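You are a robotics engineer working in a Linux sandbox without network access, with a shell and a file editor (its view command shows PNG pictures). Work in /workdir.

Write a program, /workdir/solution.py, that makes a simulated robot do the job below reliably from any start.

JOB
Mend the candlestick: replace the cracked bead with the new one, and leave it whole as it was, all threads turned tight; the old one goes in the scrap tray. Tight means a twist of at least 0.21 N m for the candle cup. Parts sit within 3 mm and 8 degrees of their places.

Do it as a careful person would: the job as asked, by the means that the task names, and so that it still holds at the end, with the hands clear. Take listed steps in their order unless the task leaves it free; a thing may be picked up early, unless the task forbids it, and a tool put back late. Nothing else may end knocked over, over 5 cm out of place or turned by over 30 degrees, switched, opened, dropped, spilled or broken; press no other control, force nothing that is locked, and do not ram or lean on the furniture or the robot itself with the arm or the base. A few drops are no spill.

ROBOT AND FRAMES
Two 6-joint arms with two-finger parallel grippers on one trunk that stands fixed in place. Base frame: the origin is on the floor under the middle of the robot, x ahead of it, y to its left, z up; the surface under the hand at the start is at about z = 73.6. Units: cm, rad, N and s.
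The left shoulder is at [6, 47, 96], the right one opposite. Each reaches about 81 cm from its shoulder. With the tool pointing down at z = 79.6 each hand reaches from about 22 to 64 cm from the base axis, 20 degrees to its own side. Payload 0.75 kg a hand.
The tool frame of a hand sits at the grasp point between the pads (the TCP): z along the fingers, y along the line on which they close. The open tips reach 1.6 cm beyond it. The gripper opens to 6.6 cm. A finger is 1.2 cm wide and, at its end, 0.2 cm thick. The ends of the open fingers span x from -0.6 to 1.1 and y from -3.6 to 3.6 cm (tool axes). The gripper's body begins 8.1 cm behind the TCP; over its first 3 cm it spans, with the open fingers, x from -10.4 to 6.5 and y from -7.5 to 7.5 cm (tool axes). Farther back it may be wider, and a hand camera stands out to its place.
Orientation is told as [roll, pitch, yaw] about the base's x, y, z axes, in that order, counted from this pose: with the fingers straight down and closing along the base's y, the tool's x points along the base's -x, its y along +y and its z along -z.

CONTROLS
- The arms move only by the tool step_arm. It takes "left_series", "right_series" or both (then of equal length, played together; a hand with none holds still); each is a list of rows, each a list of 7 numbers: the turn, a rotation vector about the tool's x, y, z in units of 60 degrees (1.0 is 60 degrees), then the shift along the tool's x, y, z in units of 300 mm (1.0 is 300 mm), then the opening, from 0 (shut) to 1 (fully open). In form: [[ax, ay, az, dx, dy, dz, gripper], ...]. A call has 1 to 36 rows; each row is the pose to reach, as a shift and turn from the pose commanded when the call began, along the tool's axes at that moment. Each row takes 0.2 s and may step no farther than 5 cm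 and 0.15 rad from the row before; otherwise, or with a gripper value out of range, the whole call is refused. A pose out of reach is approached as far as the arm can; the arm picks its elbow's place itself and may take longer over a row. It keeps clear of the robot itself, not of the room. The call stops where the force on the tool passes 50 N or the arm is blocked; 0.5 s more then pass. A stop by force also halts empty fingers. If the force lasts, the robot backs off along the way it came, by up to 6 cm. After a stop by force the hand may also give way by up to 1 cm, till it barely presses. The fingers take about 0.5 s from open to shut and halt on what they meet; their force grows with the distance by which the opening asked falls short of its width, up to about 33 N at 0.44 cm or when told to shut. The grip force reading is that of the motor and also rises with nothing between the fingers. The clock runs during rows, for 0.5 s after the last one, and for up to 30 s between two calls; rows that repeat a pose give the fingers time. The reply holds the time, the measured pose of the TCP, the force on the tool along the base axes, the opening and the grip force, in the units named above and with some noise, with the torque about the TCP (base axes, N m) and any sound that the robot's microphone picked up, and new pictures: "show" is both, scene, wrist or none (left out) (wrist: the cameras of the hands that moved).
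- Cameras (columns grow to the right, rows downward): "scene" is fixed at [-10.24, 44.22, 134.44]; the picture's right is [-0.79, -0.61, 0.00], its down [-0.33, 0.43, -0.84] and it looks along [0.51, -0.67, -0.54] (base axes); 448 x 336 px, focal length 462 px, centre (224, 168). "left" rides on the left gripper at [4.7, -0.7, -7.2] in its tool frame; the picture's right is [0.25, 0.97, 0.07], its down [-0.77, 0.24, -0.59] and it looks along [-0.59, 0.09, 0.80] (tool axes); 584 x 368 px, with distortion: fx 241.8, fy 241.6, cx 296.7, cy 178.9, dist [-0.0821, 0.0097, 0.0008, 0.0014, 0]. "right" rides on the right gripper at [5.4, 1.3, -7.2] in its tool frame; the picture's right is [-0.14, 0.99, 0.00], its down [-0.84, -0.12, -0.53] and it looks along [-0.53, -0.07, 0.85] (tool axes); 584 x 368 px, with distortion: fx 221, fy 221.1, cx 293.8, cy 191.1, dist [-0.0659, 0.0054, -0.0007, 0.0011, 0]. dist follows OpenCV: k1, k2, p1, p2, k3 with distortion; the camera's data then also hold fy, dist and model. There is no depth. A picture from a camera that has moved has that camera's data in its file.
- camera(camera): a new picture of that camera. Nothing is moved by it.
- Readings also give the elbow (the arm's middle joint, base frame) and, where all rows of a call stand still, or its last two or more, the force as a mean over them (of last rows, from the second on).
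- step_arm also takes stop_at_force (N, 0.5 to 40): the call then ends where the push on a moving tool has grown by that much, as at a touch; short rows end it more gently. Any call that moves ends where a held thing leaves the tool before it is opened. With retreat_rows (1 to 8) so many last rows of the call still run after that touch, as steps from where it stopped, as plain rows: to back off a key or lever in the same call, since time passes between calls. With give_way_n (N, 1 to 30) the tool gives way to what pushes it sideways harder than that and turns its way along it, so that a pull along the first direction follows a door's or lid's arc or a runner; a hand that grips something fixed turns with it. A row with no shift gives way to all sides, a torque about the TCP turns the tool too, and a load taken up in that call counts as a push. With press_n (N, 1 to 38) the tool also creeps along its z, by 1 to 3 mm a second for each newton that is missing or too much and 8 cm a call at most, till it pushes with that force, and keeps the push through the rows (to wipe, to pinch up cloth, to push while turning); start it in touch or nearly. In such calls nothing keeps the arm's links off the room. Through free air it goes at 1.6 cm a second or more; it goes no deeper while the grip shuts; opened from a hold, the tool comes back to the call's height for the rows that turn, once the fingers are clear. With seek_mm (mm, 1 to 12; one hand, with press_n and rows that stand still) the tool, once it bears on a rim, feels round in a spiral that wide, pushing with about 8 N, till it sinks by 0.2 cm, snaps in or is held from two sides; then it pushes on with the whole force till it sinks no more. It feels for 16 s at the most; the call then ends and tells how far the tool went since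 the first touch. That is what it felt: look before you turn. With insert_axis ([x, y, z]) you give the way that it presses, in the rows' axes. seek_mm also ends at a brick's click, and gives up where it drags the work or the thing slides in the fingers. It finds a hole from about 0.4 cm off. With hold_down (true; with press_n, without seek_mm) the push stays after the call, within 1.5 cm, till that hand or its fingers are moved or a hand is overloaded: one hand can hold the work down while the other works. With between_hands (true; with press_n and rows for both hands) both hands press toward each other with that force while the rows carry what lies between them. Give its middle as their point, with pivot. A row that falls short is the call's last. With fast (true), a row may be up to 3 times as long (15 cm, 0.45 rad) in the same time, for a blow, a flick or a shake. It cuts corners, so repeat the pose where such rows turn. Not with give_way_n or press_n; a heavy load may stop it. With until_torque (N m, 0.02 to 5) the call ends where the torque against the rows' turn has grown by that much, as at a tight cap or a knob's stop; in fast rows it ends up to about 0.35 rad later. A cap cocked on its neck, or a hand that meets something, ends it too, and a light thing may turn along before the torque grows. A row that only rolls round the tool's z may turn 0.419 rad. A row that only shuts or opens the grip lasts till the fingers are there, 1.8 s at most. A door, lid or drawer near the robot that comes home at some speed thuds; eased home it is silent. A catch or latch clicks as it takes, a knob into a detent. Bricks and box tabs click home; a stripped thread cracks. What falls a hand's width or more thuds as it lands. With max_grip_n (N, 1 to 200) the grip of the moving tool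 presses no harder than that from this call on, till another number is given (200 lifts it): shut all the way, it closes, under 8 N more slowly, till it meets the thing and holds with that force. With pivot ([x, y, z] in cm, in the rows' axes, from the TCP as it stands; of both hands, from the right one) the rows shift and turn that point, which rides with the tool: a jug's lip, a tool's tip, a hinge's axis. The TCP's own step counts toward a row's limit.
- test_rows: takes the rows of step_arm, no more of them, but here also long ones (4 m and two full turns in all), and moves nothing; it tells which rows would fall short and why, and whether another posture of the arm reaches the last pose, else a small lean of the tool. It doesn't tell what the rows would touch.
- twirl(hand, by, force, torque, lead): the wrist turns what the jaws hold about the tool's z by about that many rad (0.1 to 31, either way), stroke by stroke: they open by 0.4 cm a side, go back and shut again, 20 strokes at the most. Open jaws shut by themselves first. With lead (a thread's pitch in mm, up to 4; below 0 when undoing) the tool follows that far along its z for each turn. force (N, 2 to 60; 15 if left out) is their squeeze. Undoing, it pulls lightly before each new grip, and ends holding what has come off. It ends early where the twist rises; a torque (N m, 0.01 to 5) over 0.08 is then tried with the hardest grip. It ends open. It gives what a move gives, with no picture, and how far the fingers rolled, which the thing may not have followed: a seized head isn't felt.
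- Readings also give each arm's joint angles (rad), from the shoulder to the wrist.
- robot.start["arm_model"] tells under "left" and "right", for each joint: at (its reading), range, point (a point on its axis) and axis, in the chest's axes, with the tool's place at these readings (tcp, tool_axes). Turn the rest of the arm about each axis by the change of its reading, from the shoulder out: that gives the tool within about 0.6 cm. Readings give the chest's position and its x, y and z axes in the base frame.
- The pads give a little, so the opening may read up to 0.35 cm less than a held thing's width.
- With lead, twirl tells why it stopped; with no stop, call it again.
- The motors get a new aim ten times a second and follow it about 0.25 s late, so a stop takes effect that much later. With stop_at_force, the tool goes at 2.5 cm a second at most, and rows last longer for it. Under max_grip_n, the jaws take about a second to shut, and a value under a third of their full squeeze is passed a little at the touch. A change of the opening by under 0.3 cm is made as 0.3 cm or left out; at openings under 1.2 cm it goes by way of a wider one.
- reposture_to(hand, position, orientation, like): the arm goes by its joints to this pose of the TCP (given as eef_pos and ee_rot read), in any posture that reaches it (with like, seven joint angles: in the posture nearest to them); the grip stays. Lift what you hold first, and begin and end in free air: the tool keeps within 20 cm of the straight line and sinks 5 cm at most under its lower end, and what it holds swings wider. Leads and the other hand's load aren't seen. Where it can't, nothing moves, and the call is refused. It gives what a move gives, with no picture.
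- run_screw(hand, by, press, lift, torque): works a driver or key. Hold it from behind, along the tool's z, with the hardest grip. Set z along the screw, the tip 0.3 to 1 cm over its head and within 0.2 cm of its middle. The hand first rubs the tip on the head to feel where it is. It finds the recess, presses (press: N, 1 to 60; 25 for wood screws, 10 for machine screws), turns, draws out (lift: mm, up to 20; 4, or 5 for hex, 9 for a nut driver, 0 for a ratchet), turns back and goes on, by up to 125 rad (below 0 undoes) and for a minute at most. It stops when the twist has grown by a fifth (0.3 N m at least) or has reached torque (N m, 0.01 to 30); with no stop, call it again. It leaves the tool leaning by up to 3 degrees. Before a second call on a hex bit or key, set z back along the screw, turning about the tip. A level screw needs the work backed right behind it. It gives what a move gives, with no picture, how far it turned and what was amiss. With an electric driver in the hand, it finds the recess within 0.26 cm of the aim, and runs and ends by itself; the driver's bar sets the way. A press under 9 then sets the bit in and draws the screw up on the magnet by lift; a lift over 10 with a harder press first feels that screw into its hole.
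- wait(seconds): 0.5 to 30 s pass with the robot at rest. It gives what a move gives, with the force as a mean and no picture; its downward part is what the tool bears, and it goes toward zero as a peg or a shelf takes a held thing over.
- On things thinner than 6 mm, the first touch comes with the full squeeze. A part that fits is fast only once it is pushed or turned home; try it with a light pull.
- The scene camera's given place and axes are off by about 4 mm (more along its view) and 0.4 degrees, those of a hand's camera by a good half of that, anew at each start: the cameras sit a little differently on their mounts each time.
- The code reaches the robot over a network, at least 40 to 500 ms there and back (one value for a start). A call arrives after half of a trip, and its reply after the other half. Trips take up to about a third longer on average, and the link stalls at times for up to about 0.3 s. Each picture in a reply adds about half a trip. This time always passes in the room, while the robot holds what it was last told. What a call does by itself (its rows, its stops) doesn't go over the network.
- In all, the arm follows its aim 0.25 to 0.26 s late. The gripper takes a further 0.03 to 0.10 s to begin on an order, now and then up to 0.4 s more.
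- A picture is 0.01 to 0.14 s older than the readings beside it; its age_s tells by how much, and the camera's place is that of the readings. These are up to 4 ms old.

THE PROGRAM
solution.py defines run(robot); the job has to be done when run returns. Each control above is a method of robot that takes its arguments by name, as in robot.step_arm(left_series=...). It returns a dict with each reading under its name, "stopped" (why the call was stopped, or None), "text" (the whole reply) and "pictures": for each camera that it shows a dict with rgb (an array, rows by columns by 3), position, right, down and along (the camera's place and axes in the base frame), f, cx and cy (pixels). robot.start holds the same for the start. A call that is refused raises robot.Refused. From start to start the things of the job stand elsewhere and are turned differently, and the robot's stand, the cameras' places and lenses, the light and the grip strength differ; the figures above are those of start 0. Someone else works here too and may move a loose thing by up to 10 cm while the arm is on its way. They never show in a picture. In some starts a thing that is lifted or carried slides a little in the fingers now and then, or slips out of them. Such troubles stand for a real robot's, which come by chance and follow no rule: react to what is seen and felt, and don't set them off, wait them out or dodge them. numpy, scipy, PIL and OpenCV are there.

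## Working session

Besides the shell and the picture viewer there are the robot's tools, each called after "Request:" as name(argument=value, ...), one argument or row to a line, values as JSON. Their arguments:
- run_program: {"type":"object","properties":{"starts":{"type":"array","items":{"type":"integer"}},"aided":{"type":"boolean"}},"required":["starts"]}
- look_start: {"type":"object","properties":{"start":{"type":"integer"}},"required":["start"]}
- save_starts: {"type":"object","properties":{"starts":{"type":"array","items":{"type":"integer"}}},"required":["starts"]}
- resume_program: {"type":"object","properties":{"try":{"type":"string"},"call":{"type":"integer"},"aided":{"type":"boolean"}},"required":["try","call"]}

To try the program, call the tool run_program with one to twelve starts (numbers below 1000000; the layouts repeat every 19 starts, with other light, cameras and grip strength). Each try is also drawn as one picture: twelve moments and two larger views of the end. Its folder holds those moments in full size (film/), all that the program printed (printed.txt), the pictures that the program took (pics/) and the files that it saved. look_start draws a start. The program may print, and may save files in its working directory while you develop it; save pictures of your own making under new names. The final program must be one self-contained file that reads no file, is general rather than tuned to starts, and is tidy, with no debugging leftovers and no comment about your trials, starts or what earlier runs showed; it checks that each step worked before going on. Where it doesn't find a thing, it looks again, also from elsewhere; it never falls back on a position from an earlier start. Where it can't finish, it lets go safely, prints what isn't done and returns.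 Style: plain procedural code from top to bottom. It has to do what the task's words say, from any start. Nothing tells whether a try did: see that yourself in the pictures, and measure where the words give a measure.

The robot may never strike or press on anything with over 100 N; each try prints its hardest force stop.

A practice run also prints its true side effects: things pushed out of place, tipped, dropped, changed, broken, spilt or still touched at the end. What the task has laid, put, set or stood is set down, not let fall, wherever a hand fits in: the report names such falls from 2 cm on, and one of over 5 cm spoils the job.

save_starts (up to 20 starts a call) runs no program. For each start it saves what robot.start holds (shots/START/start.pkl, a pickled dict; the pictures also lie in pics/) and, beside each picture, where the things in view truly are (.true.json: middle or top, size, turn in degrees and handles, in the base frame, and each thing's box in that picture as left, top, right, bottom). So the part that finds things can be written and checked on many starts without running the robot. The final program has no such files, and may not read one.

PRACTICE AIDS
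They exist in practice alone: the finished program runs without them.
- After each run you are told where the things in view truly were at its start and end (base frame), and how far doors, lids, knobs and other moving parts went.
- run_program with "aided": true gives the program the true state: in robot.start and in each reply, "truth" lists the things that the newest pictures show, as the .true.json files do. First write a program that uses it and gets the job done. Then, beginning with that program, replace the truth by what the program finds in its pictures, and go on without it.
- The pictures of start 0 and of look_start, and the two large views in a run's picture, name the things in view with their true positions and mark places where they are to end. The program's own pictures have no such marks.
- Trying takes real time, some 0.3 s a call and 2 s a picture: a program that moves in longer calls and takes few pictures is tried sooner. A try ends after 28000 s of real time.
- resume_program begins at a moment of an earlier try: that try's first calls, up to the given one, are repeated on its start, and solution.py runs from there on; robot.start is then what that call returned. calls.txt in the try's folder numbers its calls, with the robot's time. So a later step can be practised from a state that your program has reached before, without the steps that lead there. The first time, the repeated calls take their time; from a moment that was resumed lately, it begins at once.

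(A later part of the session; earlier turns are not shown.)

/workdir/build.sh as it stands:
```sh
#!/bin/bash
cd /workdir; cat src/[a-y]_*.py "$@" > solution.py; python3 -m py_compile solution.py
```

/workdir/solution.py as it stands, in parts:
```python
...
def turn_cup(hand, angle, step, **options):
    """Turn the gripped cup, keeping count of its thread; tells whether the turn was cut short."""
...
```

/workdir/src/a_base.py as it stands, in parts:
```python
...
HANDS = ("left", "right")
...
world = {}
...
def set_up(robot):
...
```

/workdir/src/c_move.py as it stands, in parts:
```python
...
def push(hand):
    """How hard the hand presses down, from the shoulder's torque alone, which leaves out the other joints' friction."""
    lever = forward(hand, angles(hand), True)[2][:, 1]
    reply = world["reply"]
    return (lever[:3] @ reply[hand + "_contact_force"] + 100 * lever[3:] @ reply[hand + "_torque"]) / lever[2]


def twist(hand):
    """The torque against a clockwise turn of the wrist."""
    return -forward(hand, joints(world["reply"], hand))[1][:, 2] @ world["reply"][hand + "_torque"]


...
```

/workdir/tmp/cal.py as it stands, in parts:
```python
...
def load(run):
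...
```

View /workdir/runs/039_start2024/film.png

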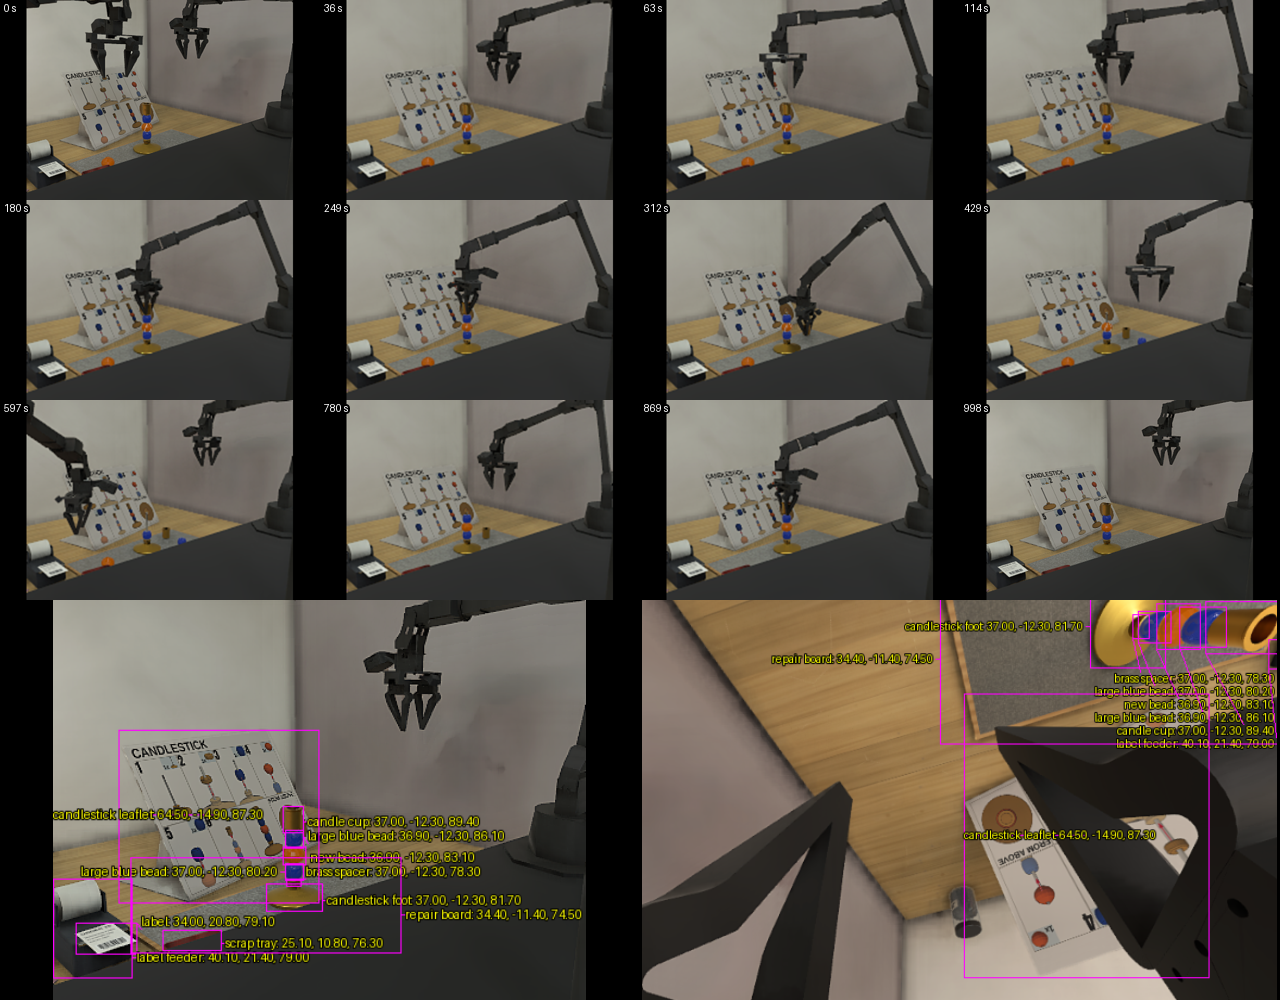

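View /workdir/runs/039_start2026/film.png

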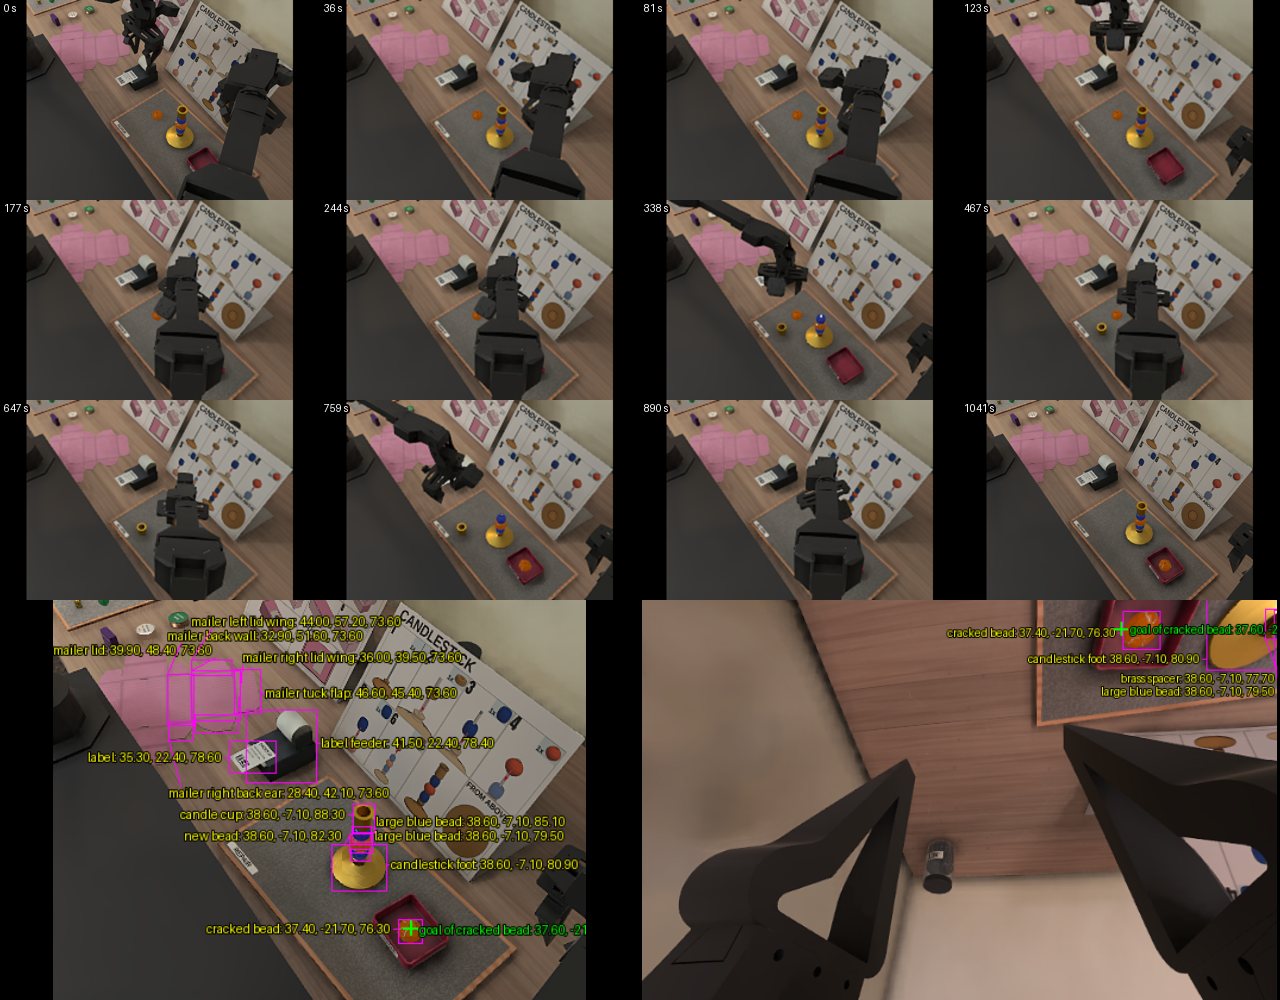

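```bash
cd /workdir && sed -n 1140,1348p solution.py; ls src exp; cat exp/log.py
```

```text
# ---------------------------------------------------------------- the cup's thread

def wind(hand, spin):
    """Open, wind the wrist to this spin, and centre the wrist's axis on the rod."""
    move(hand, *pose(hand))
    set_grip(hand, 5.8)
    tcp = pose(hand)[0]
    tool = stance(hand, tcp, spin)
    roll(hand, arms[hand]["sense"] * (inverse(hand, tcp, tool, angles(hand)) - angles(hand))[5], 0.4)
    settle(hand, see_stick(look(hand)) + size("cup", "seat") * UP, tool)


def grip_cup(hand, spin, force):
    """Grip the cup anew and bear down through it, so that the foot can't turn on the felt."""
    wind(hand, spin)
    pinch(hand, "cup")
    for _ in range(20):
        if push(hand) > force:
            return
        send(hand, [arms[hand]["aim"] + [0, 0.008 * share, 0, 0, 0, 0] for share in (0.5, 1, 1)])
    raise RuntimeError("the cup gives way under the hand")


def turn_cup(hand, angle, step, **options):
    """Turn the gripped cup, keeping count of its thread; tells whether the turn was cut short."""
    before = angles(hand)[5]
    stopped = roll(hand, angle, step, **options)["stopped"]
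    world["undone"] = min(world["undone"] - arms[hand]["sense"] * (angles(hand)[5] - before), THREAD)
    set_stack(3)
    return stopped


def unscrew(hand):
    """Break the cup loose, then run it out of its thread."""
    world["undone"] = np.clip(world["undone"], 0, THREAD - 10)
    for force in PRESSES:
        grip_cup(hand, 60, force)
        turn_cup(hand, -0.7, 0.08)
        if twist(hand) > -0.13 and push(hand) > force / 2:
            break
    while world["undone"] < THREAD:
        grip_cup(hand, 150, 3)
        turn_cup(hand, -5.25, 0.3)
    wind(hand, 0)


def tighten(hand):
    """Run the cup down its thread, then nip it up till the twist beyond the wrist's own friction is at its mark."""
    idle = [0.05]
    for _ in range(8):
        grip_cup(hand, -150, 6)
        if turn_cup(hand, 5.25, 0.15, until_torque=0.15) or twist(hand) > np.median(idle) + 0.12:
            break
        idle.append(twist(hand))
    for force, margin in zip(PRESSES, (1.4, 1.3, 1.25, 1.15)):
        grip_cup(hand, -60, force)
        twists = [0.0]
        for _ in range(12):
            turn_cup(hand, 0.06, 0.04)
            twists.append(twist(hand) - np.median(idle))
            if np.mean(twists[-2:]) > margin * TIGHT:
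                return
    raise RuntimeError("the cup doesn't come tight")


# ---------------------------------------------------------------- the steps of the job

def on_top(name):
    """Look whether the part is on the rod; nothing may be above it or missing below it."""
    count = find_stick()
    if distance(worker(), world["stick"]["at"]) > REACH + 0.5 * (world["undone"] != 0):
        draw_nearer(worker(), count == 3)
        count = find_stick()
        require(distance(worker(), world["stick"]["at"]) < REACH, "the candlestick still stands too far off")
    require(PARTS[name]["level"] - count in (0, 1), "the rod doesn't carry what it should")
    return count == PARTS[name]["level"]


def put_aside(hand):
    """Stand the carried part, as upright as it can be held, on a free place."""
    name, axis = arms[hand]["load"]["name"], arms[hand]["load"]["axis"]
    centre, lean = free_spot(name, hand), np.clip(np.degrees(np.arctan(axis[0] / axis[2])), -30, 40)
    options = grips(hand, name, [centre], SPINS, [lean]) or grips(hand, name, [centre], SPINS, LEANS)
    require(options, f"there is no room to put the {name} down")
    set_down(hand, centre, min(options, key=lambda option: option[0])[1])


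def fetch(name, ends, care):
    """Pick up a loose part so that it can be held upright at these places; gives the tool axes for that.
    A part that lies tipped or out of reach is first stood up nearer, by either hand."""
    for limit in (11, 16, 20, 25, 30):
        thing = find_part(name)
        cost, hand, pick, put = plan(taker(name), name, thing["axis"], [thing["at"]], ends, care)
        if cost < limit + 15 * in_tray(ends[0]):
            pick_up(hand, name, pick)
            return put
        options = [plan(hand, name, thing["axis"], [thing["at"]], [free_spot(name, hand)], 0.8) for hand in HANDS]
        cost, hand, pick, put = min(options)
        require(cost < np.inf, f"no hand gets at the {name}")
        pick_up(hand, name, pick)
        set_down(hand, free_spot(name, hand), put)
    raise RuntimeError(f"the {name} can't be got upright within reach")


def take_off(name):
    if on_top(name):
        hand = worker()
        reach_for_rod(hand, size(name, "seat"), stance(hand, world["stick"]["at"]))
        if name == "cup":
            unscrew(hand)
        lift_off(hand, name)
        put_aside(hand)


def take_out(name):
    """Take the part off the rod: straight to the tray where one hand reaches both, else onto the felt."""
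    if on_top(name):
        centre = resting(name, world["rim"].mean(0))
        cost, hand, pick, put = min(plan(hand, name, UP, on_rod(name), [centre], 0.3) for hand in HANDS)
        if cost < (15 if distance(taker(name), free_spot(name, worker())) < 60 else 60):
            reach_for_rod(hand, size(name, "seat"), pick)
            lift_off(hand, name)
            set_down(hand, centre, put)
        else:
            take_off(name)


def scrap(name):
    """See that the loose part lies in the tray, and bring it there if it doesn't."""
    for _ in range(3):
        centre = resting(name, find_tray())
        if in_tray(find_part(name)["at"]):
            return
        set_down(taker(name), centre, fetch(name, [centre], 0.15))
    raise RuntimeError(f"the {name} isn't in the tray")


def put_on(name):
    if not on_top(name):
        hand = worker()
        thread(hand, fetch(name, on_rod(name), 5))
        let_go(hand, on_rod(name)[1][2] + 3 - pose(hand)[0][2])
        require(on_top(name), f"the {name} isn't on the rod")
    world["loose"].pop(name, None)


def screw_on(name):
    put_on(name)
    hand = worker()
    reach_for_rod(hand, size(name, "seat"), stance(hand, world["stick"]["at"]))
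    tighten(hand)
    let_go(hand, 5)
    if world["undone"] > 15:
        take_off(name)
        raise RuntimeError("the cup jammed before it was down")
    require(on_top(name), "the candlestick isn't whole")


def free_hands():
    """Put down what a hand still carries, and get the fingers clear."""
    for hand in HANDS:
        if arms[hand]["load"]:
            rise(hand, max(world["bench"] + 18 - pose(hand)[0][2], 1), 0.4)
            put_aside(hand)
        elif arms[hand]["grip"] < 1:
            let_go(hand)


def withdraw():
    for hand in HANDS:
        park(hand)


def attempt(title, step, *arguments):
    """Do a step, beginning it again with free hands where it goes wrong; tells whether it got done."""
    for _ in range(6):
        try:
            free_hands()
            step(*arguments)
            return True
        except (RuntimeError, ValueError, cv2.error, world["robot"].Refused) as trouble:
            print(f"Trying to {title}: {trouble}.")
    return False


def run(robot):
    set_up(robot)
    steps = [("find the candlestick", survey),
             ("find the scrap tray", find_tray),
             ("find the new bead", find_part, "new bead"),
             ("unscrew the cup", take_off, "cup"),
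             ("see the cup on the bench", find_part, "cup"),
             ("take off the upper blue bead", take_off, "blue bead"),
             ("see the blue bead on the bench", find_part, "blue bead"),
             ("take off the cracked bead", take_out, "cracked bead"),
             ("put the cracked bead in the tray", scrap, "cracked bead"),
             ("thread the new bead", put_on, "new bead"),
             ("thread the blue bead", put_on, "blue bead"),
             ("screw the cup on tight", screw_on, "cup")]
    left_over, stuck = [], False
    for title, step, *arguments in steps:
        if stuck or not attempt(title, step, *arguments):
            left_over.append(title)
            stuck = stuck or step is not scrap
    if not attempt("get the hands clear", withdraw):
        left_over.append("get the hands clear")
    print(f"Not done: {', '.join(left_over)}." if left_over else "The candlestick is mended.")
exp:
drop.py
e1.py
e2.py
e3.py
e4.py
e5.py
e6.py
e7.py
e8.py
g1.py
log.py
s1.py
short.py
tr.py

src:
a_base.py
b_see.py
c_move.py
d_survey.py
e_find.py
f_plan.py
g_handle.py
h_job.py


import pickle,copy,time,sys,inspect,zlib
np.set_printoptions(precision=2,suppress=True,linewidth=200)
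class Rec:
    def __init__(s,r): s.r=r;s.start=r.start;s.Refused=r.Refused;s.log=[dict(r.start,call='start')];s.states={}
    def __getattr__(s,n):
        def f(**k):
            fr=sys._getframe(1);st=[]
            while fr and fr.f_code.co_name not in('run','attempt'): 
                if fr.f_code.co_name!='wrapped':st.append(fr.f_code.co_name)
                fr=fr.f_back
            s.states[len(s.log)-1]=state()
            o=getattr(s.r,n)(**k);s.log.append(dict(o,call=n,args=k,stack=st[::-1]))
            extra=[l for l in o['text'].split('\n') if not l.startswith(('left_','right_','clock','chest','right joints','left joints','stops so far','head pan'))]
            if extra:note('   !',*extra)
            return o
        return f
def state(): return ({h:dict(a,load=a['load'] and dict(a['load'])) for h,a in arms.items()},{k:(dict(v) if k=='loose' else v) for k,v in world.items() if k not in('robot','reply')})
NOTES=[]
def note(*a): NOTES.append(' '.join(map(str,(len(world['robot'].log)-1,*a))))
def tru(*names):
    return ' '.join(f"{t['name'].split()[-2][:4]}{t['centre']}t{t['tilt']}" for t in world['reply'].get('truth',[]) if any(n in t['name'] for n in names) and 'tilt' in t)
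def short(v):
    if isinstance(v,dict) and 'at' in v: return f"<{v['at']} {v['axis'] if v['axis'][2]<.99 else ''} m{v.get('match',0):.2f}>"
    if isinstance(v,np.ndarray) and v.shape==(3,3): return f"R(az{np.degrees(np.arctan2(-v[1,0],-v[0,0])):.0f},lean{-np.degrees(np.arcsin(v[2,0])):.0f})"
    if isinstance(v,(tuple,list)): return '('+','.join(map(short,v))+')'
    if isinstance(v,dict): return '{}'
    if isinstance(v,float): return '%.2f'%v
    return str(v)
def trace(name,args=True):
    f=globals()[name]
    def wrapped(*a,**k):
        try: r=f(*a,**k)
        except RuntimeError as e: note(name,'FAILED',e);raise
        note(name,short(a) if args else '','->',short(r));return r
    globals()[name]=wrapped
for n in 'find_stick find_tray find_part plan lower pick_up set_down lift_off thread draw_nearer unscrew tighten take_off scrap put_on screw_on'.split():
    if n in globals():trace(n)
for n in 'calibrate survey'.split(): trace(n,False)
_run=run
def run(robot):
    robot=Rec(robot);world['robot']=robot;t=time.time()
    try: (trial if 'trial' in globals() else _run)(robot)
    finally:
        robot.states[len(robot.log)-1]=state()
        pickle.dump(robot.log,open('log.pkl','wb'));pickle.dump(robot.states,open('states.pkl','wb'));open('notes.txt','w').write('\n'.join(NOTES)+'\n');print('real',round(time.time()-t),'cpu',round(time.process_time()))

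def resume(robot,run,start,call):
    import glob
    a,w=pickle.load(open(glob.glob('/workdir/runs/%03d_start%d'%(run,start))[0]+'/states.pkl','rb'))[call]
    arms.update(a);world.update(w,robot=robot,reply=robot.start)
```

```bash
cd /workdir && ls runs/039_start2026 && tail -60 runs/039_start2026/calls.txt | cut -c1-260
```

```text
calls.txt
film
film.png
pics
printed.txt
solution.py
467 962.5 s step_arm
468 965.8 s step_arm
469 966.6 s step_arm
470 967.8 s step_arm
471 969.5 s step_arm
472 970.7 s step_arm
473 971.9 s step_arm
474 973.0 s step_arm
475 974.2 s step_arm
476 977.0 s step_arm
477 978.2 s step_arm
478 979.9 s step_arm
479 981.0 s step_arm
480 981.7 s step_arm
481 983.0 s step_arm
482 984.7 s step_arm
483 985.9 s step_arm
484 987.0 s step_arm
485 988.2 s step_arm
486 989.3 s step_arm
487 990.5 s step_arm
488 991.6 s step_arm
489 992.8 s step_arm
490 993.7 s step_arm
491 994.7 s step_arm
492 995.6 s step_arm
493 996.9 s step_arm
494 997.9 s step_arm
495 998.8 s step_arm
496 999.8 s step_arm
497 1000.7 s step_arm
498 1001.7 s step_arm
499 1002.6 s step_arm
500 1003.6 s step_arm
501 1004.5 s step_arm
502 1005.7 s step_arm
503 1007.5 s step_arm
504 1008.4 s step_arm
505 1009.1 s step_arm
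506 1010.4 s step_arm
507 1012.3 s step_arm
508 1013.5 s step_arm
509 1014.6 s step_arm
510 1015.8 s step_arm
511 1016.9 s step_arm
512 1018.1 s step_arm
513 1019.2 s step_arm
514 1020.4 s step_arm
515 1021.4 s step_arm
516 1022.3 s step_arm
517 1023.2 s step_arm
518 1024.2 s step_arm
519 1025.2 s step_arm
520 1026.3 s step_arm
521 1028.1 s step_arm
522 1032.4 s step_arm
523 1034.0 s step_arm
524 1036.5 s step_arm
525 1037.3 s step_arm
526 1040.8 s step_arm
```

```bash
cd /workdir && ls runs/039_start2024/pics | grep png | tr '\n' ' ' | cut -c1-2500; echo; awk '$2>520 && $2<680' runs/039_start2024/calls.txt | grep camera | tr '\n' ';'; echo; grep -nE "^(PRESSES|TIGHT|THREAD)" solution.py; grep -n -A6 -E "^def (twist|push)\(" solution.py
```

```text
000_left.png 000_right.png 000_scene.png 004_left.png 006_left.png 010_left.png 012_left.png 017_right.png 020_right.png 023_right.png 025_right.png 029_right.png 033_right.png 037_left.png 040_left.png 043_left.png 047_right.png 050_right.png 053_right.png 058_left.png 063_left.png 068_right.png 070_right.png 073_right.png 075_right.png 081_right.png 092_right.png 103_right.png 111_right.png 122_right.png 137_right.png 145_right.png 152_right.png 153_right.png 155_right.png 158_right.png 160_right.png 164_right.png 166_right.png 176_right.png 180_right.png 183_right.png 186_right.png 188_right.png 190_right.png 192_right.png 194_right.png 197_right.png 199_right.png 201_right.png 203_right.png 205_right.png 210_right.png 212_right.png 222_right.png 225_right.png 230_right.png 233_right.png 235_right.png 237_right.png 239_right.png 242_right.png 244_right.png 246_right.png 248_right.png 250_right.png 252_right.png 254_right.png 257_right.png 261_right.png 263_right.png 275_left.png 277_left.png 280_left.png 282_left.png 285_left.png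 289_left.png 294_right.png 297_left.png 300_left.png 305_left.png 310_right.png 312_right.png 314_right.png 316_right.png 318_right.png 323_right.png 325_right.png 327_right.png 329_right.png 331_right.png 333_right.png 335_right.png 346_right.png 348_right.png 350_right.png 353_right.png 358_right.png 362_right.png 364_right.png 366_right.png 368_right.png 370_right.png 374_right.png 376_right.png 379_right.png 381_right.png 383_right.png 385_right.png 392_right.png 394_right.png 396_right.png 399_right.png 403_right.png 406_right.png 408_right.png 410_right.png 412_right.png 414_right.png 418_right.png 420_right.png 423_right.png 425_right.png 427_right.png 429_right.png 435_right.png 437_right.png 439_right.png 441_right.png 446_right.png 455_right.png 466_right.png 480_right.png 490_right.png 498_right.png 520_right.png 


23:TIGHT = 0.21
24:PRESSES = (9, 16, 4, 23)
25:THREAD = 31.0
399:def push(hand):
400-    """How hard the hand presses down, from the shoulder's torque alone, which leaves out the other joints' friction."""
401-    lever = forward(hand, angles(hand), True)[2][:, 1]
402-    reply = world["reply"]
403-    return (lever[:3] @ reply[hand + "_contact_force"] + 100 * lever[3:] @ reply[hand + "_torque"]) / lever[2]
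404-
405-
406:def twist(hand):
407-    """The torque against a clockwise turn of the wrist."""
408-    return -forward(hand, joints(world["reply"], hand))[1][:, 2] @ world["reply"][hand + "_torque"]
409-
410-
411-def distance(hand, point):
412-    return norm(point[..., :2] - arms[hand]["points"][1][:2])
```

```bash
cd /workdir && python3 -c "
import cv2,numpy as np
im=[cv2.imread(f'runs/039_start2024/pics/{n}_left.png') for n in (289,297,300,305)]
cv2.imwrite('/tmp/chk2024.png',np.vstack([np.hstack(im[:2]),np.hstack(im[2:])]))"
cat > exp/probe.py <<'E'


def run(robot):
    set_up(robot)
    world['reply']=robot.start
    for h in HANDS: print(h,'twist %.3f push %.1f'%(twist(h),push(h)),robot.start[h+'_torque'],robot.start[h+'_width'])
E
./build.sh exp/probe.py
```

```text
(no output)
```

View /tmp/chk2024.png

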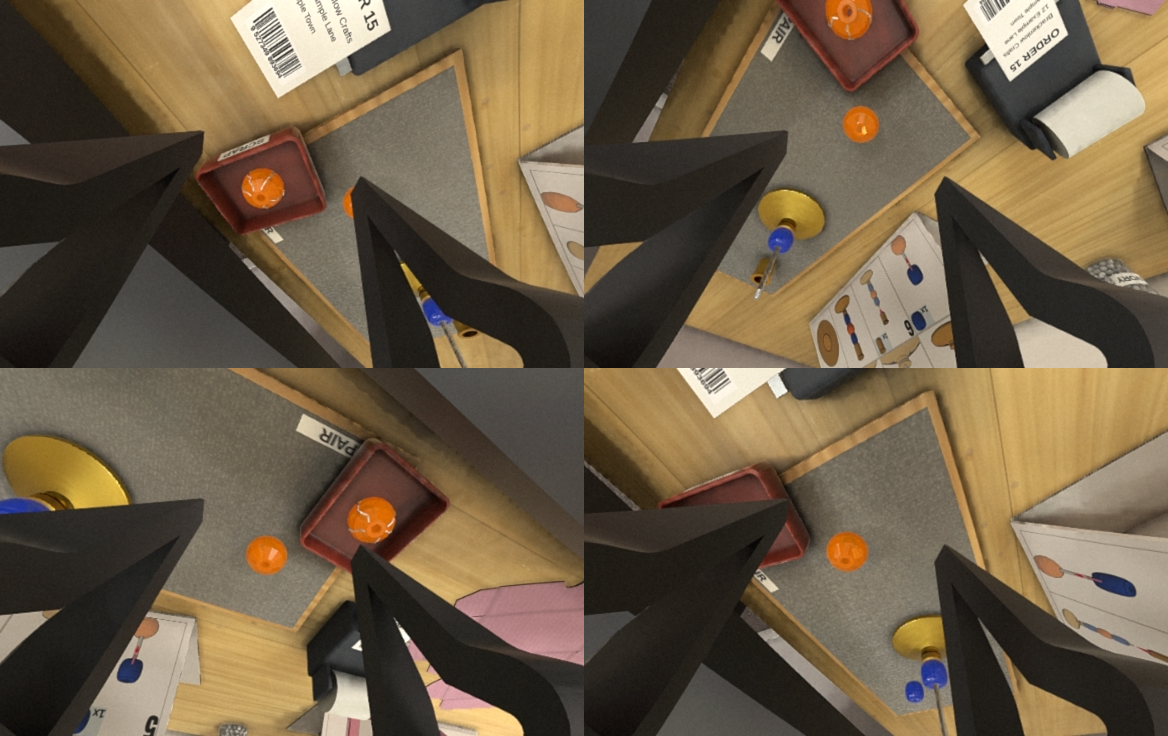

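Request:
resume_program(
  try="039_start2026",
  call=519,
)

```text
start 2026: the program crashed; ended at 1025 s after 0 calls; force stops 0; side effects: stick cup is still touched; picture: runs/040_start2026/film.png
truly, at the start (base frame, cm): candlestick foot middle [37.9, -8.4, 80.9], turned -120.0 degrees; brass spacer middle [37.9, -8.4, 77.7], turned -120.0 degrees; large blue bead middle [37.9, -8.4, 79.5], turned -120.0 degrees; new bead middle [36.2, 2.8, 75.9], turned -100.0 degrees; large blue bead middle [37.9, -8.4, 85.1], turned -120.0 degrees; candle cup middle [37.9, -8.4, 88.3], turned -120.0 degrees; cracked bead middle [37.9, -8.4, 82.3], turned -120.0 degrees; scrap tray top [37.6, -21.8, 74.8], turned -93.0 degrees; scrap tray middle [37.6, -21.8, 75.7], turned -93.0 degrees; label middle [35.3, 22.4, 78.6], turned -90.0 degrees; label feeder middle [41.5, 22.4, 78.4], turned -90.0 degrees; repair board middle [35.6, -11.0, 74.0], turned -86.0 degrees; candlestick leaflet middle [62.5, 0.6, 86.8], turned -92.0 degrees; mailer right lid wing middle [36.0, 39.5, 73.6], turned to 0.0 degrees (shut 90.0, open 0.0)
truly, at the end (base frame, cm): candlestick foot middle [38.6, -7.1, 80.9], turned -152.0 degrees; brass spacer middle [38.6, -7.1, 77.7], turned -152.0 degrees; large blue bead middle [38.6, -7.1, 79.5], turned -152.0 degrees; new bead middle [38.6, -7.1, 82.3], turned -79.0 degrees; large blue bead middle [38.6, -7.1, 85.1], turned -150.0 degrees; candle cup middle [38.6, -7.1, 88.3], turned 108.0 degrees; cracked bead middle [37.4, -21.7, 76.3], turned -164.0 degrees; scrap tray top [37.6, -21.5, 74.8], turned -93.0 degrees; repair board middle [35.5, -10.7, 74.0], turned -86.0 degrees; scrap tray middle [37.6, -21.5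, 75.7], turned -93.0 degrees; candlestick leaflet middle [62.5, 0.6, 86.8], turned -92.0 degrees; mailer right lid wing middle [36.0, 39.5, 73.6], turned to 0.0 degrees (shut 90.0, open 0.0); mailer lid middle [39.9, 48.4, 73.6], turned to -0.0 degrees (shut 90.0, open 0.0); label middle [35.3, 22.4, 78.6], turned -90.0 degrees; label feeder middle [41.5, 22.4, 78.4], turned -90.0 degrees; mailer right back ear middle [28.4, 42.1, 73.6], turned to 0.0 degrees (shut 90.0, open 0.0)
truly, parts that move: mailer right lid wing turns from 90 (shut) to 0 (open) degrees: 0 at the start, 0 to 0 on the way, 0 at the end; mailer right inner wall turns from 90 (shut) to 0 (open) degrees: -0 at the start, -0 to -0 on the way, -0 at the end; mailer right back ear turns from 90 (shut) to 0 (open) degrees: 0 at the start, 0 to 0 on the way, 0 at the end; mailer lid turns from 90 (shut) to 0 (open) degrees: -0 at the start, -0 to -0 on the way, -0 at the end; mailer tuck flap turns from 90 (shut) to 0 (open) degrees: -0 at the start, -0 to -0 on the way, -0 at the end; mailer back wall turns from 90 (shut) to 0 (open) degrees: -0 at the start, -0 to -0 on the way, -0 at the end; mailer left lid wing turns from 90 (shut) to 0 (open) degrees: 0 at the start, 0 to 0 on the way, 0 at the end; mailer right wall top turns from 90 (shut) to 0 (open) degrees: -0 at the start, -0 to -0 on the way, -0 at the end
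Traceback (most recent call last):
  File "solution.py", line 1352, in run
    set_up(robot)
    ~~~~~~^^^^^^^
  File "solution.py", line 129, in set_up
    model, picture = start["arm_model"][hand], start["pictures"][hand]
                                               ~~~~~~~~~~~~~~~~~^^^^^^
KeyError: 'left'
```

Request:
resume_program(
  try="039_start2026",
  call=501,
)

```text
start 2026: the program crashed; ended at 1005 s after 0 calls; force stops 0; side effects: stick cup is still touched; picture: runs/041_start2026/film.png
truly, at the start (base frame, cm): candlestick foot middle [37.9, -8.4, 80.9], turned -120.0 degrees; brass spacer middle [37.9, -8.4, 77.7], turned -120.0 degrees; large blue bead middle [37.9, -8.4, 79.5], turned -120.0 degrees; new bead middle [36.2, 2.8, 75.9], turned -100.0 degrees; large blue bead middle [37.9, -8.4, 85.1], turned -120.0 degrees; candle cup middle [37.9, -8.4, 88.3], turned -120.0 degrees; cracked bead middle [37.9, -8.4, 82.3], turned -120.0 degrees; scrap tray top [37.6, -21.8, 74.8], turned -93.0 degrees; scrap tray middle [37.6, -21.8, 75.7], turned -93.0 degrees; label middle [35.3, 22.4, 78.6], turned -90.0 degrees; label feeder middle [41.5, 22.4, 78.4], turned -90.0 degrees; repair board middle [35.6, -11.0, 74.0], turned -86.0 degrees; candlestick leaflet middle [62.5, 0.6, 86.8], turned -92.0 degrees; mailer right lid wing middle [36.0, 39.5, 73.6], turned to 0.0 degrees (shut 90.0, open 0.0)
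truly, at the end (base frame, cm): candlestick foot middle [38.4, -7.4, 80.9], turned -149.0 degrees; brass spacer middle [38.4, -7.4, 77.7], turned -149.0 degrees; large blue bead middle [38.4, -7.4, 79.5], turned -149.0 degrees; new bead middle [38.4, -7.4, 82.3], turned -76.0 degrees; large blue bead middle [38.4, -7.4, 85.1], turned -147.0 degrees; candle cup middle [38.4, -7.4, 88.3], turned 112.0 degrees; cracked bead middle [37.4, -21.8, 76.3], turned -164.0 degrees; scrap tray top [37.5, -21.6, 74.8], turned -93.0 degrees; repair board middle [35.5, -10.8, 74.0], turned -86.0 degrees; scrap tray middle [37.5, -21.6, 75.7], turned -93.0 degrees; candlestick leaflet middle [62.5, 0.6, 86.8], turned -92.0 degrees; mailer right lid wing middle [36.0, 39.5, 73.6], turned to 0.0 degrees (shut 90.0, open 0.0); mailer lid middle [39.9, 48.4, 73.6], turned to -0.0 degrees (shut 90.0, open 0.0); label middle [35.3, 22.4, 78.6], turned -90.0 degrees; mailer right back ear middle [28.4, 42.1, 73.6], turned to 0.0 degrees (shut 90.0, open 0.0); mailer tuck flap middle [46.6, 45.4, 73.6], turned to -0.0 degrees (shut 90.0, open 0.0)
truly, parts that move: mailer right lid wing turns from 90 (shut) to 0 (open) degrees: 0 at the start, 0 to 0 on the way, 0 at the end; mailer right inner wall turns from 90 (shut) to 0 (open) degrees: -0 at the start, -0 to -0 on the way, -0 at the end; mailer right back ear turns from 90 (shut) to 0 (open) degrees: 0 at the start, 0 to 0 on the way, 0 at the end; mailer lid turns from 90 (shut) to 0 (open) degrees: -0 at the start, -0 to -0 on the way, -0 at the end; mailer tuck flap turns from 90 (shut) to 0 (open) degrees: -0 at the start, -0 to -0 on the way, -0 at the end; mailer back wall turns from 90 (shut) to 0 (open) degrees: -0 at the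 start, -0 to -0 on the way, -0 at the end; mailer left lid wing turns from 90 (shut) to 0 (open) degrees: 0 at the start, 0 to 0 on the way, 0 at the end; mailer right wall top turns from 90 (shut) to 0 (open) degrees: -0 at the start, -0 to -0 on the way, -0 at the end
Traceback (most recent call last):
  File "solution.py", line 1352, in run
    set_up(robot)
    ~~~~~~^^^^^^^
  File "solution.py", line 129, in set_up
    model, picture = start["arm_model"][hand], start["pictures"][hand]
                                               ~~~~~~~~~~~~~~~~~^^^^^^
KeyError: 'left'
```

```bash
cd /workdir && cat > exp/probe.py <<'E'


def run(robot):
    print(robot.start['text'])
E
./build.sh exp/probe.py
cat > /tmp/tw.py <<'E'
import pickle,glob,numpy as np
for d in sorted(glob.glob('/workdir/runs/03[4568]_*')):
    try: log=pickle.load(open(d+'/log.pkl','rb'))
    except Exception: continue
    out=[];prev=-5
    for i,o in enumerate(log):
        st=o.get('stack',[])
        if 'tighten' in st and 'turn_cup' in st and 'until_torque' not in o['args']:
            h='left' if 'left_series' in o['args'] else 'right'
            if i!=prev+1: out.append('|')
            out.append('%.2f'%o[h+'_torque'][2]);prev=i
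    print(d.split('/')[-1],' '.join(out))
E
python3 /tmp/tw.py
```

```text
035_start1098 | 0.20 0.25 0.30 0.37 0.45
035_start2003 | 0.16 0.24 0.32 0.30 0.40
035_start2004 | 0.21 0.22 0.22 0.20 0.28 0.32 0.31 0.31 0.32 0.28 0.28 0.25 | 0.29 0.30 0.27 0.35
035_start2010 | 0.28 0.28 0.35 0.37
036_start2091 | 0.26 0.32
036_start2093 | 0.18 0.24 0.26 0.30 0.30 0.32 0.32 0.32 0.34 0.36
036_start2094 | 0.24 0.20 0.29 0.35
036_start2096 | 0.22 0.24 0.28 0.35 0.38
036_start2098 | 0.17 0.21 0.25 0.27 0.30 0.33 0.34
036_start2099 | 0.17 0.17 0.22 0.25 0.30 0.37
036_start2100 | 0.19 0.27 0.28 0.33 0.36
036_start2104 | 0.22 0.22 0.28 0.30 0.33 0.35 0.35
036_start2106 | 0.20 0.25 0.29 0.32 0.34 0.38
036_start2110 | 0.21 0.23 0.23 0.26 0.32 0.35
036_start2117 | 0.18 0.23 0.28 0.35 0.34
036_start2118 | 0.20 0.20 0.31 0.32 0.33
038_start2016 | 0.17 0.24 0.25 0.29 0.35
```

Request:
resume_program(
  try="039_start2026",
  call=519,
)

```text
start 2026: the program ran to its end; ended at 1025 s after 0 calls; force stops 0; side effects: stick cup is still touched; picture: runs/042_start2026/film.png
truly, at the start (base frame, cm): candlestick foot middle [37.9, -8.4, 80.9], turned -120.0 degrees; brass spacer middle [37.9, -8.4, 77.7], turned -120.0 degrees; large blue bead middle [37.9, -8.4, 79.5], turned -120.0 degrees; new bead middle [36.2, 2.8, 75.9], turned -100.0 degrees; large blue bead middle [37.9, -8.4, 85.1], turned -120.0 degrees; candle cup middle [37.9, -8.4, 88.3], turned -120.0 degrees; cracked bead middle [37.9, -8.4, 82.3], turned -120.0 degrees; scrap tray top [37.6, -21.8, 74.8], turned -93.0 degrees; scrap tray middle [37.6, -21.8, 75.7], turned -93.0 degrees; label middle [35.3, 22.4, 78.6], turned -90.0 degrees; label feeder middle [41.5, 22.4, 78.4],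 turned -90.0 degrees; repair board middle [35.6, -11.0, 74.0], turned -86.0 degrees; candlestick leaflet middle [62.5, 0.6, 86.8], turned -92.0 degrees; mailer right lid wing middle [36.0, 39.5, 73.6], turned to 0.0 degrees (shut 90.0, open 0.0)
truly, at the end (base frame, cm): candlestick foot middle [38.6, -7.1, 80.9], turned -152.0 degrees; large blue bead middle [38.6, -7.1, 79.5], turned -152.0 degrees; new bead middle [38.6, -7.1, 82.3], turned -79.0 degrees; large blue bead middle [38.6, -7.1, 85.1], turned -150.0 degrees; candle cup middle [38.6, -7.1, 88.3], turned 108.0 degrees; repair board middle [35.5, -10.7, 74.0], turned -86.0 degrees; scrap tray middle [37.6, -21.5, 75.7], turned -93.0 degrees; candlestick leaflet middle [62.5, 0.6, 86.8], turned -92.0 degrees; mailer right lid wing middle [36.0, 39.5, 73.6], turned to 0.0 degrees (shut 90.0, open 0.0); mailer lid middle [39.9, 48.4, 73.6], turned to -0.0 degrees (shut 90.0, open 0.0); label middle [35.3, 22.4, 78.6], turned -90.0 degrees; label feeder middle [41.5, 22.4, 78.4], turned -90.0 degrees; mailer right back ear middle [28.4, 42.1, 73.6], turned to 0.0 degrees (shut 90.0, open 0.0); mailer tuck flap middle [46.6, 45.4, 73.6], turned to -0.0 degrees (shut 90.0, open 0.0); mailer back wall middle [32.9, 51.6, 73.6], turned to -0.0 degrees (shut 90.0, open 0.0); mailer left lid wing middle [44.0, 57.2, 73.6], turned to 0.0 degrees (shut 90.0, open 0.0)
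truly, parts that move: mailer right lid wing turns from 90 (shut) to 0 (open) degrees: 0 at the start, 0 to 0 on the way, 0 at the end; mailer lid turns from 90 (shut) to 0 (open) degrees: -0 at the start, -0 to -0 on the way, -0 at the end; mailer right back ear turns from 90 (shut) to 0 (open) degrees: 0 at the start, 0 to 0 on the way, 0 at the end; mailer tuck flap turns from 90 (shut) to 0 (open) degrees: -0 at the start, -0 to -0 on the way, -0 at the end; mailer back wall turns from 90 (shut) to 0 (open) degrees: -0 at the start, -0 to -0 on the way, -0 at the end; mailer left lid wing turns from 90 (shut) to 0 (open) degrees: 0 at the start, 0 to 0 on the way, 0 at the end
clock: 1025.2
left_eef_pos: [37.53, 42.96, 103.99]
left_ee_rot: [-0.002, 0.009, -0.175]
left_contact_force: [-0.3, -1.0, 1.7]
left_torque: [0.01, 0.1, 0.03]
left_width: 6.6
left_finger_force: 0.0
left_joint angles: [0.126, -0.129, 0.0, 1.785, 0.002, 1.494, -0.049]
left_elbow: [8.01, 46.69, 126.5]
right_eef_pos: [38.52, -7.16, 88.12]
right_ee_rot: [0.021, -0.037, 1.633]
right_contact_force: [-2.1, -2.1, 14.7]
right_torque: [0.02, 0.05, 0.34]
right_width: 2.72
right_finger_force: 32.8
right_joint angles: [0.871, 0.628, 0.0, 1.236, 0.042, 1.265, -0.777]
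right_elbow: [20.49, -29.8, 116.8]
right joints allow a turn about the tool's z of: [3.665, -2.269]
chest position: [-0.01, -0.02, 96.0]
chest axes: [[1.0, 0.0, 0.0002], [0.0, 1.0, 0.0], [-0.0002, 0.0, 1.0]]
```

```bash
cd /workdir && python3 - <<'E'
import glob
for p in glob.glob('src/*.py'):
    s=open(p).read()
    old="        for _ in range(12):\n            turn_cup(hand, 0.06, 0.04)"
    if old in s:
        open(p,'w').write(s.replace(old,old.replace('12','7')));print('changed',p)
E
./build.sh && diff solution.py old/final2.py; cp solution.py old/final3.py
```

```text
changed src/g_handle.py
1199c1199
<         for _ in range(7):
---
>         for _ in range(12):
```

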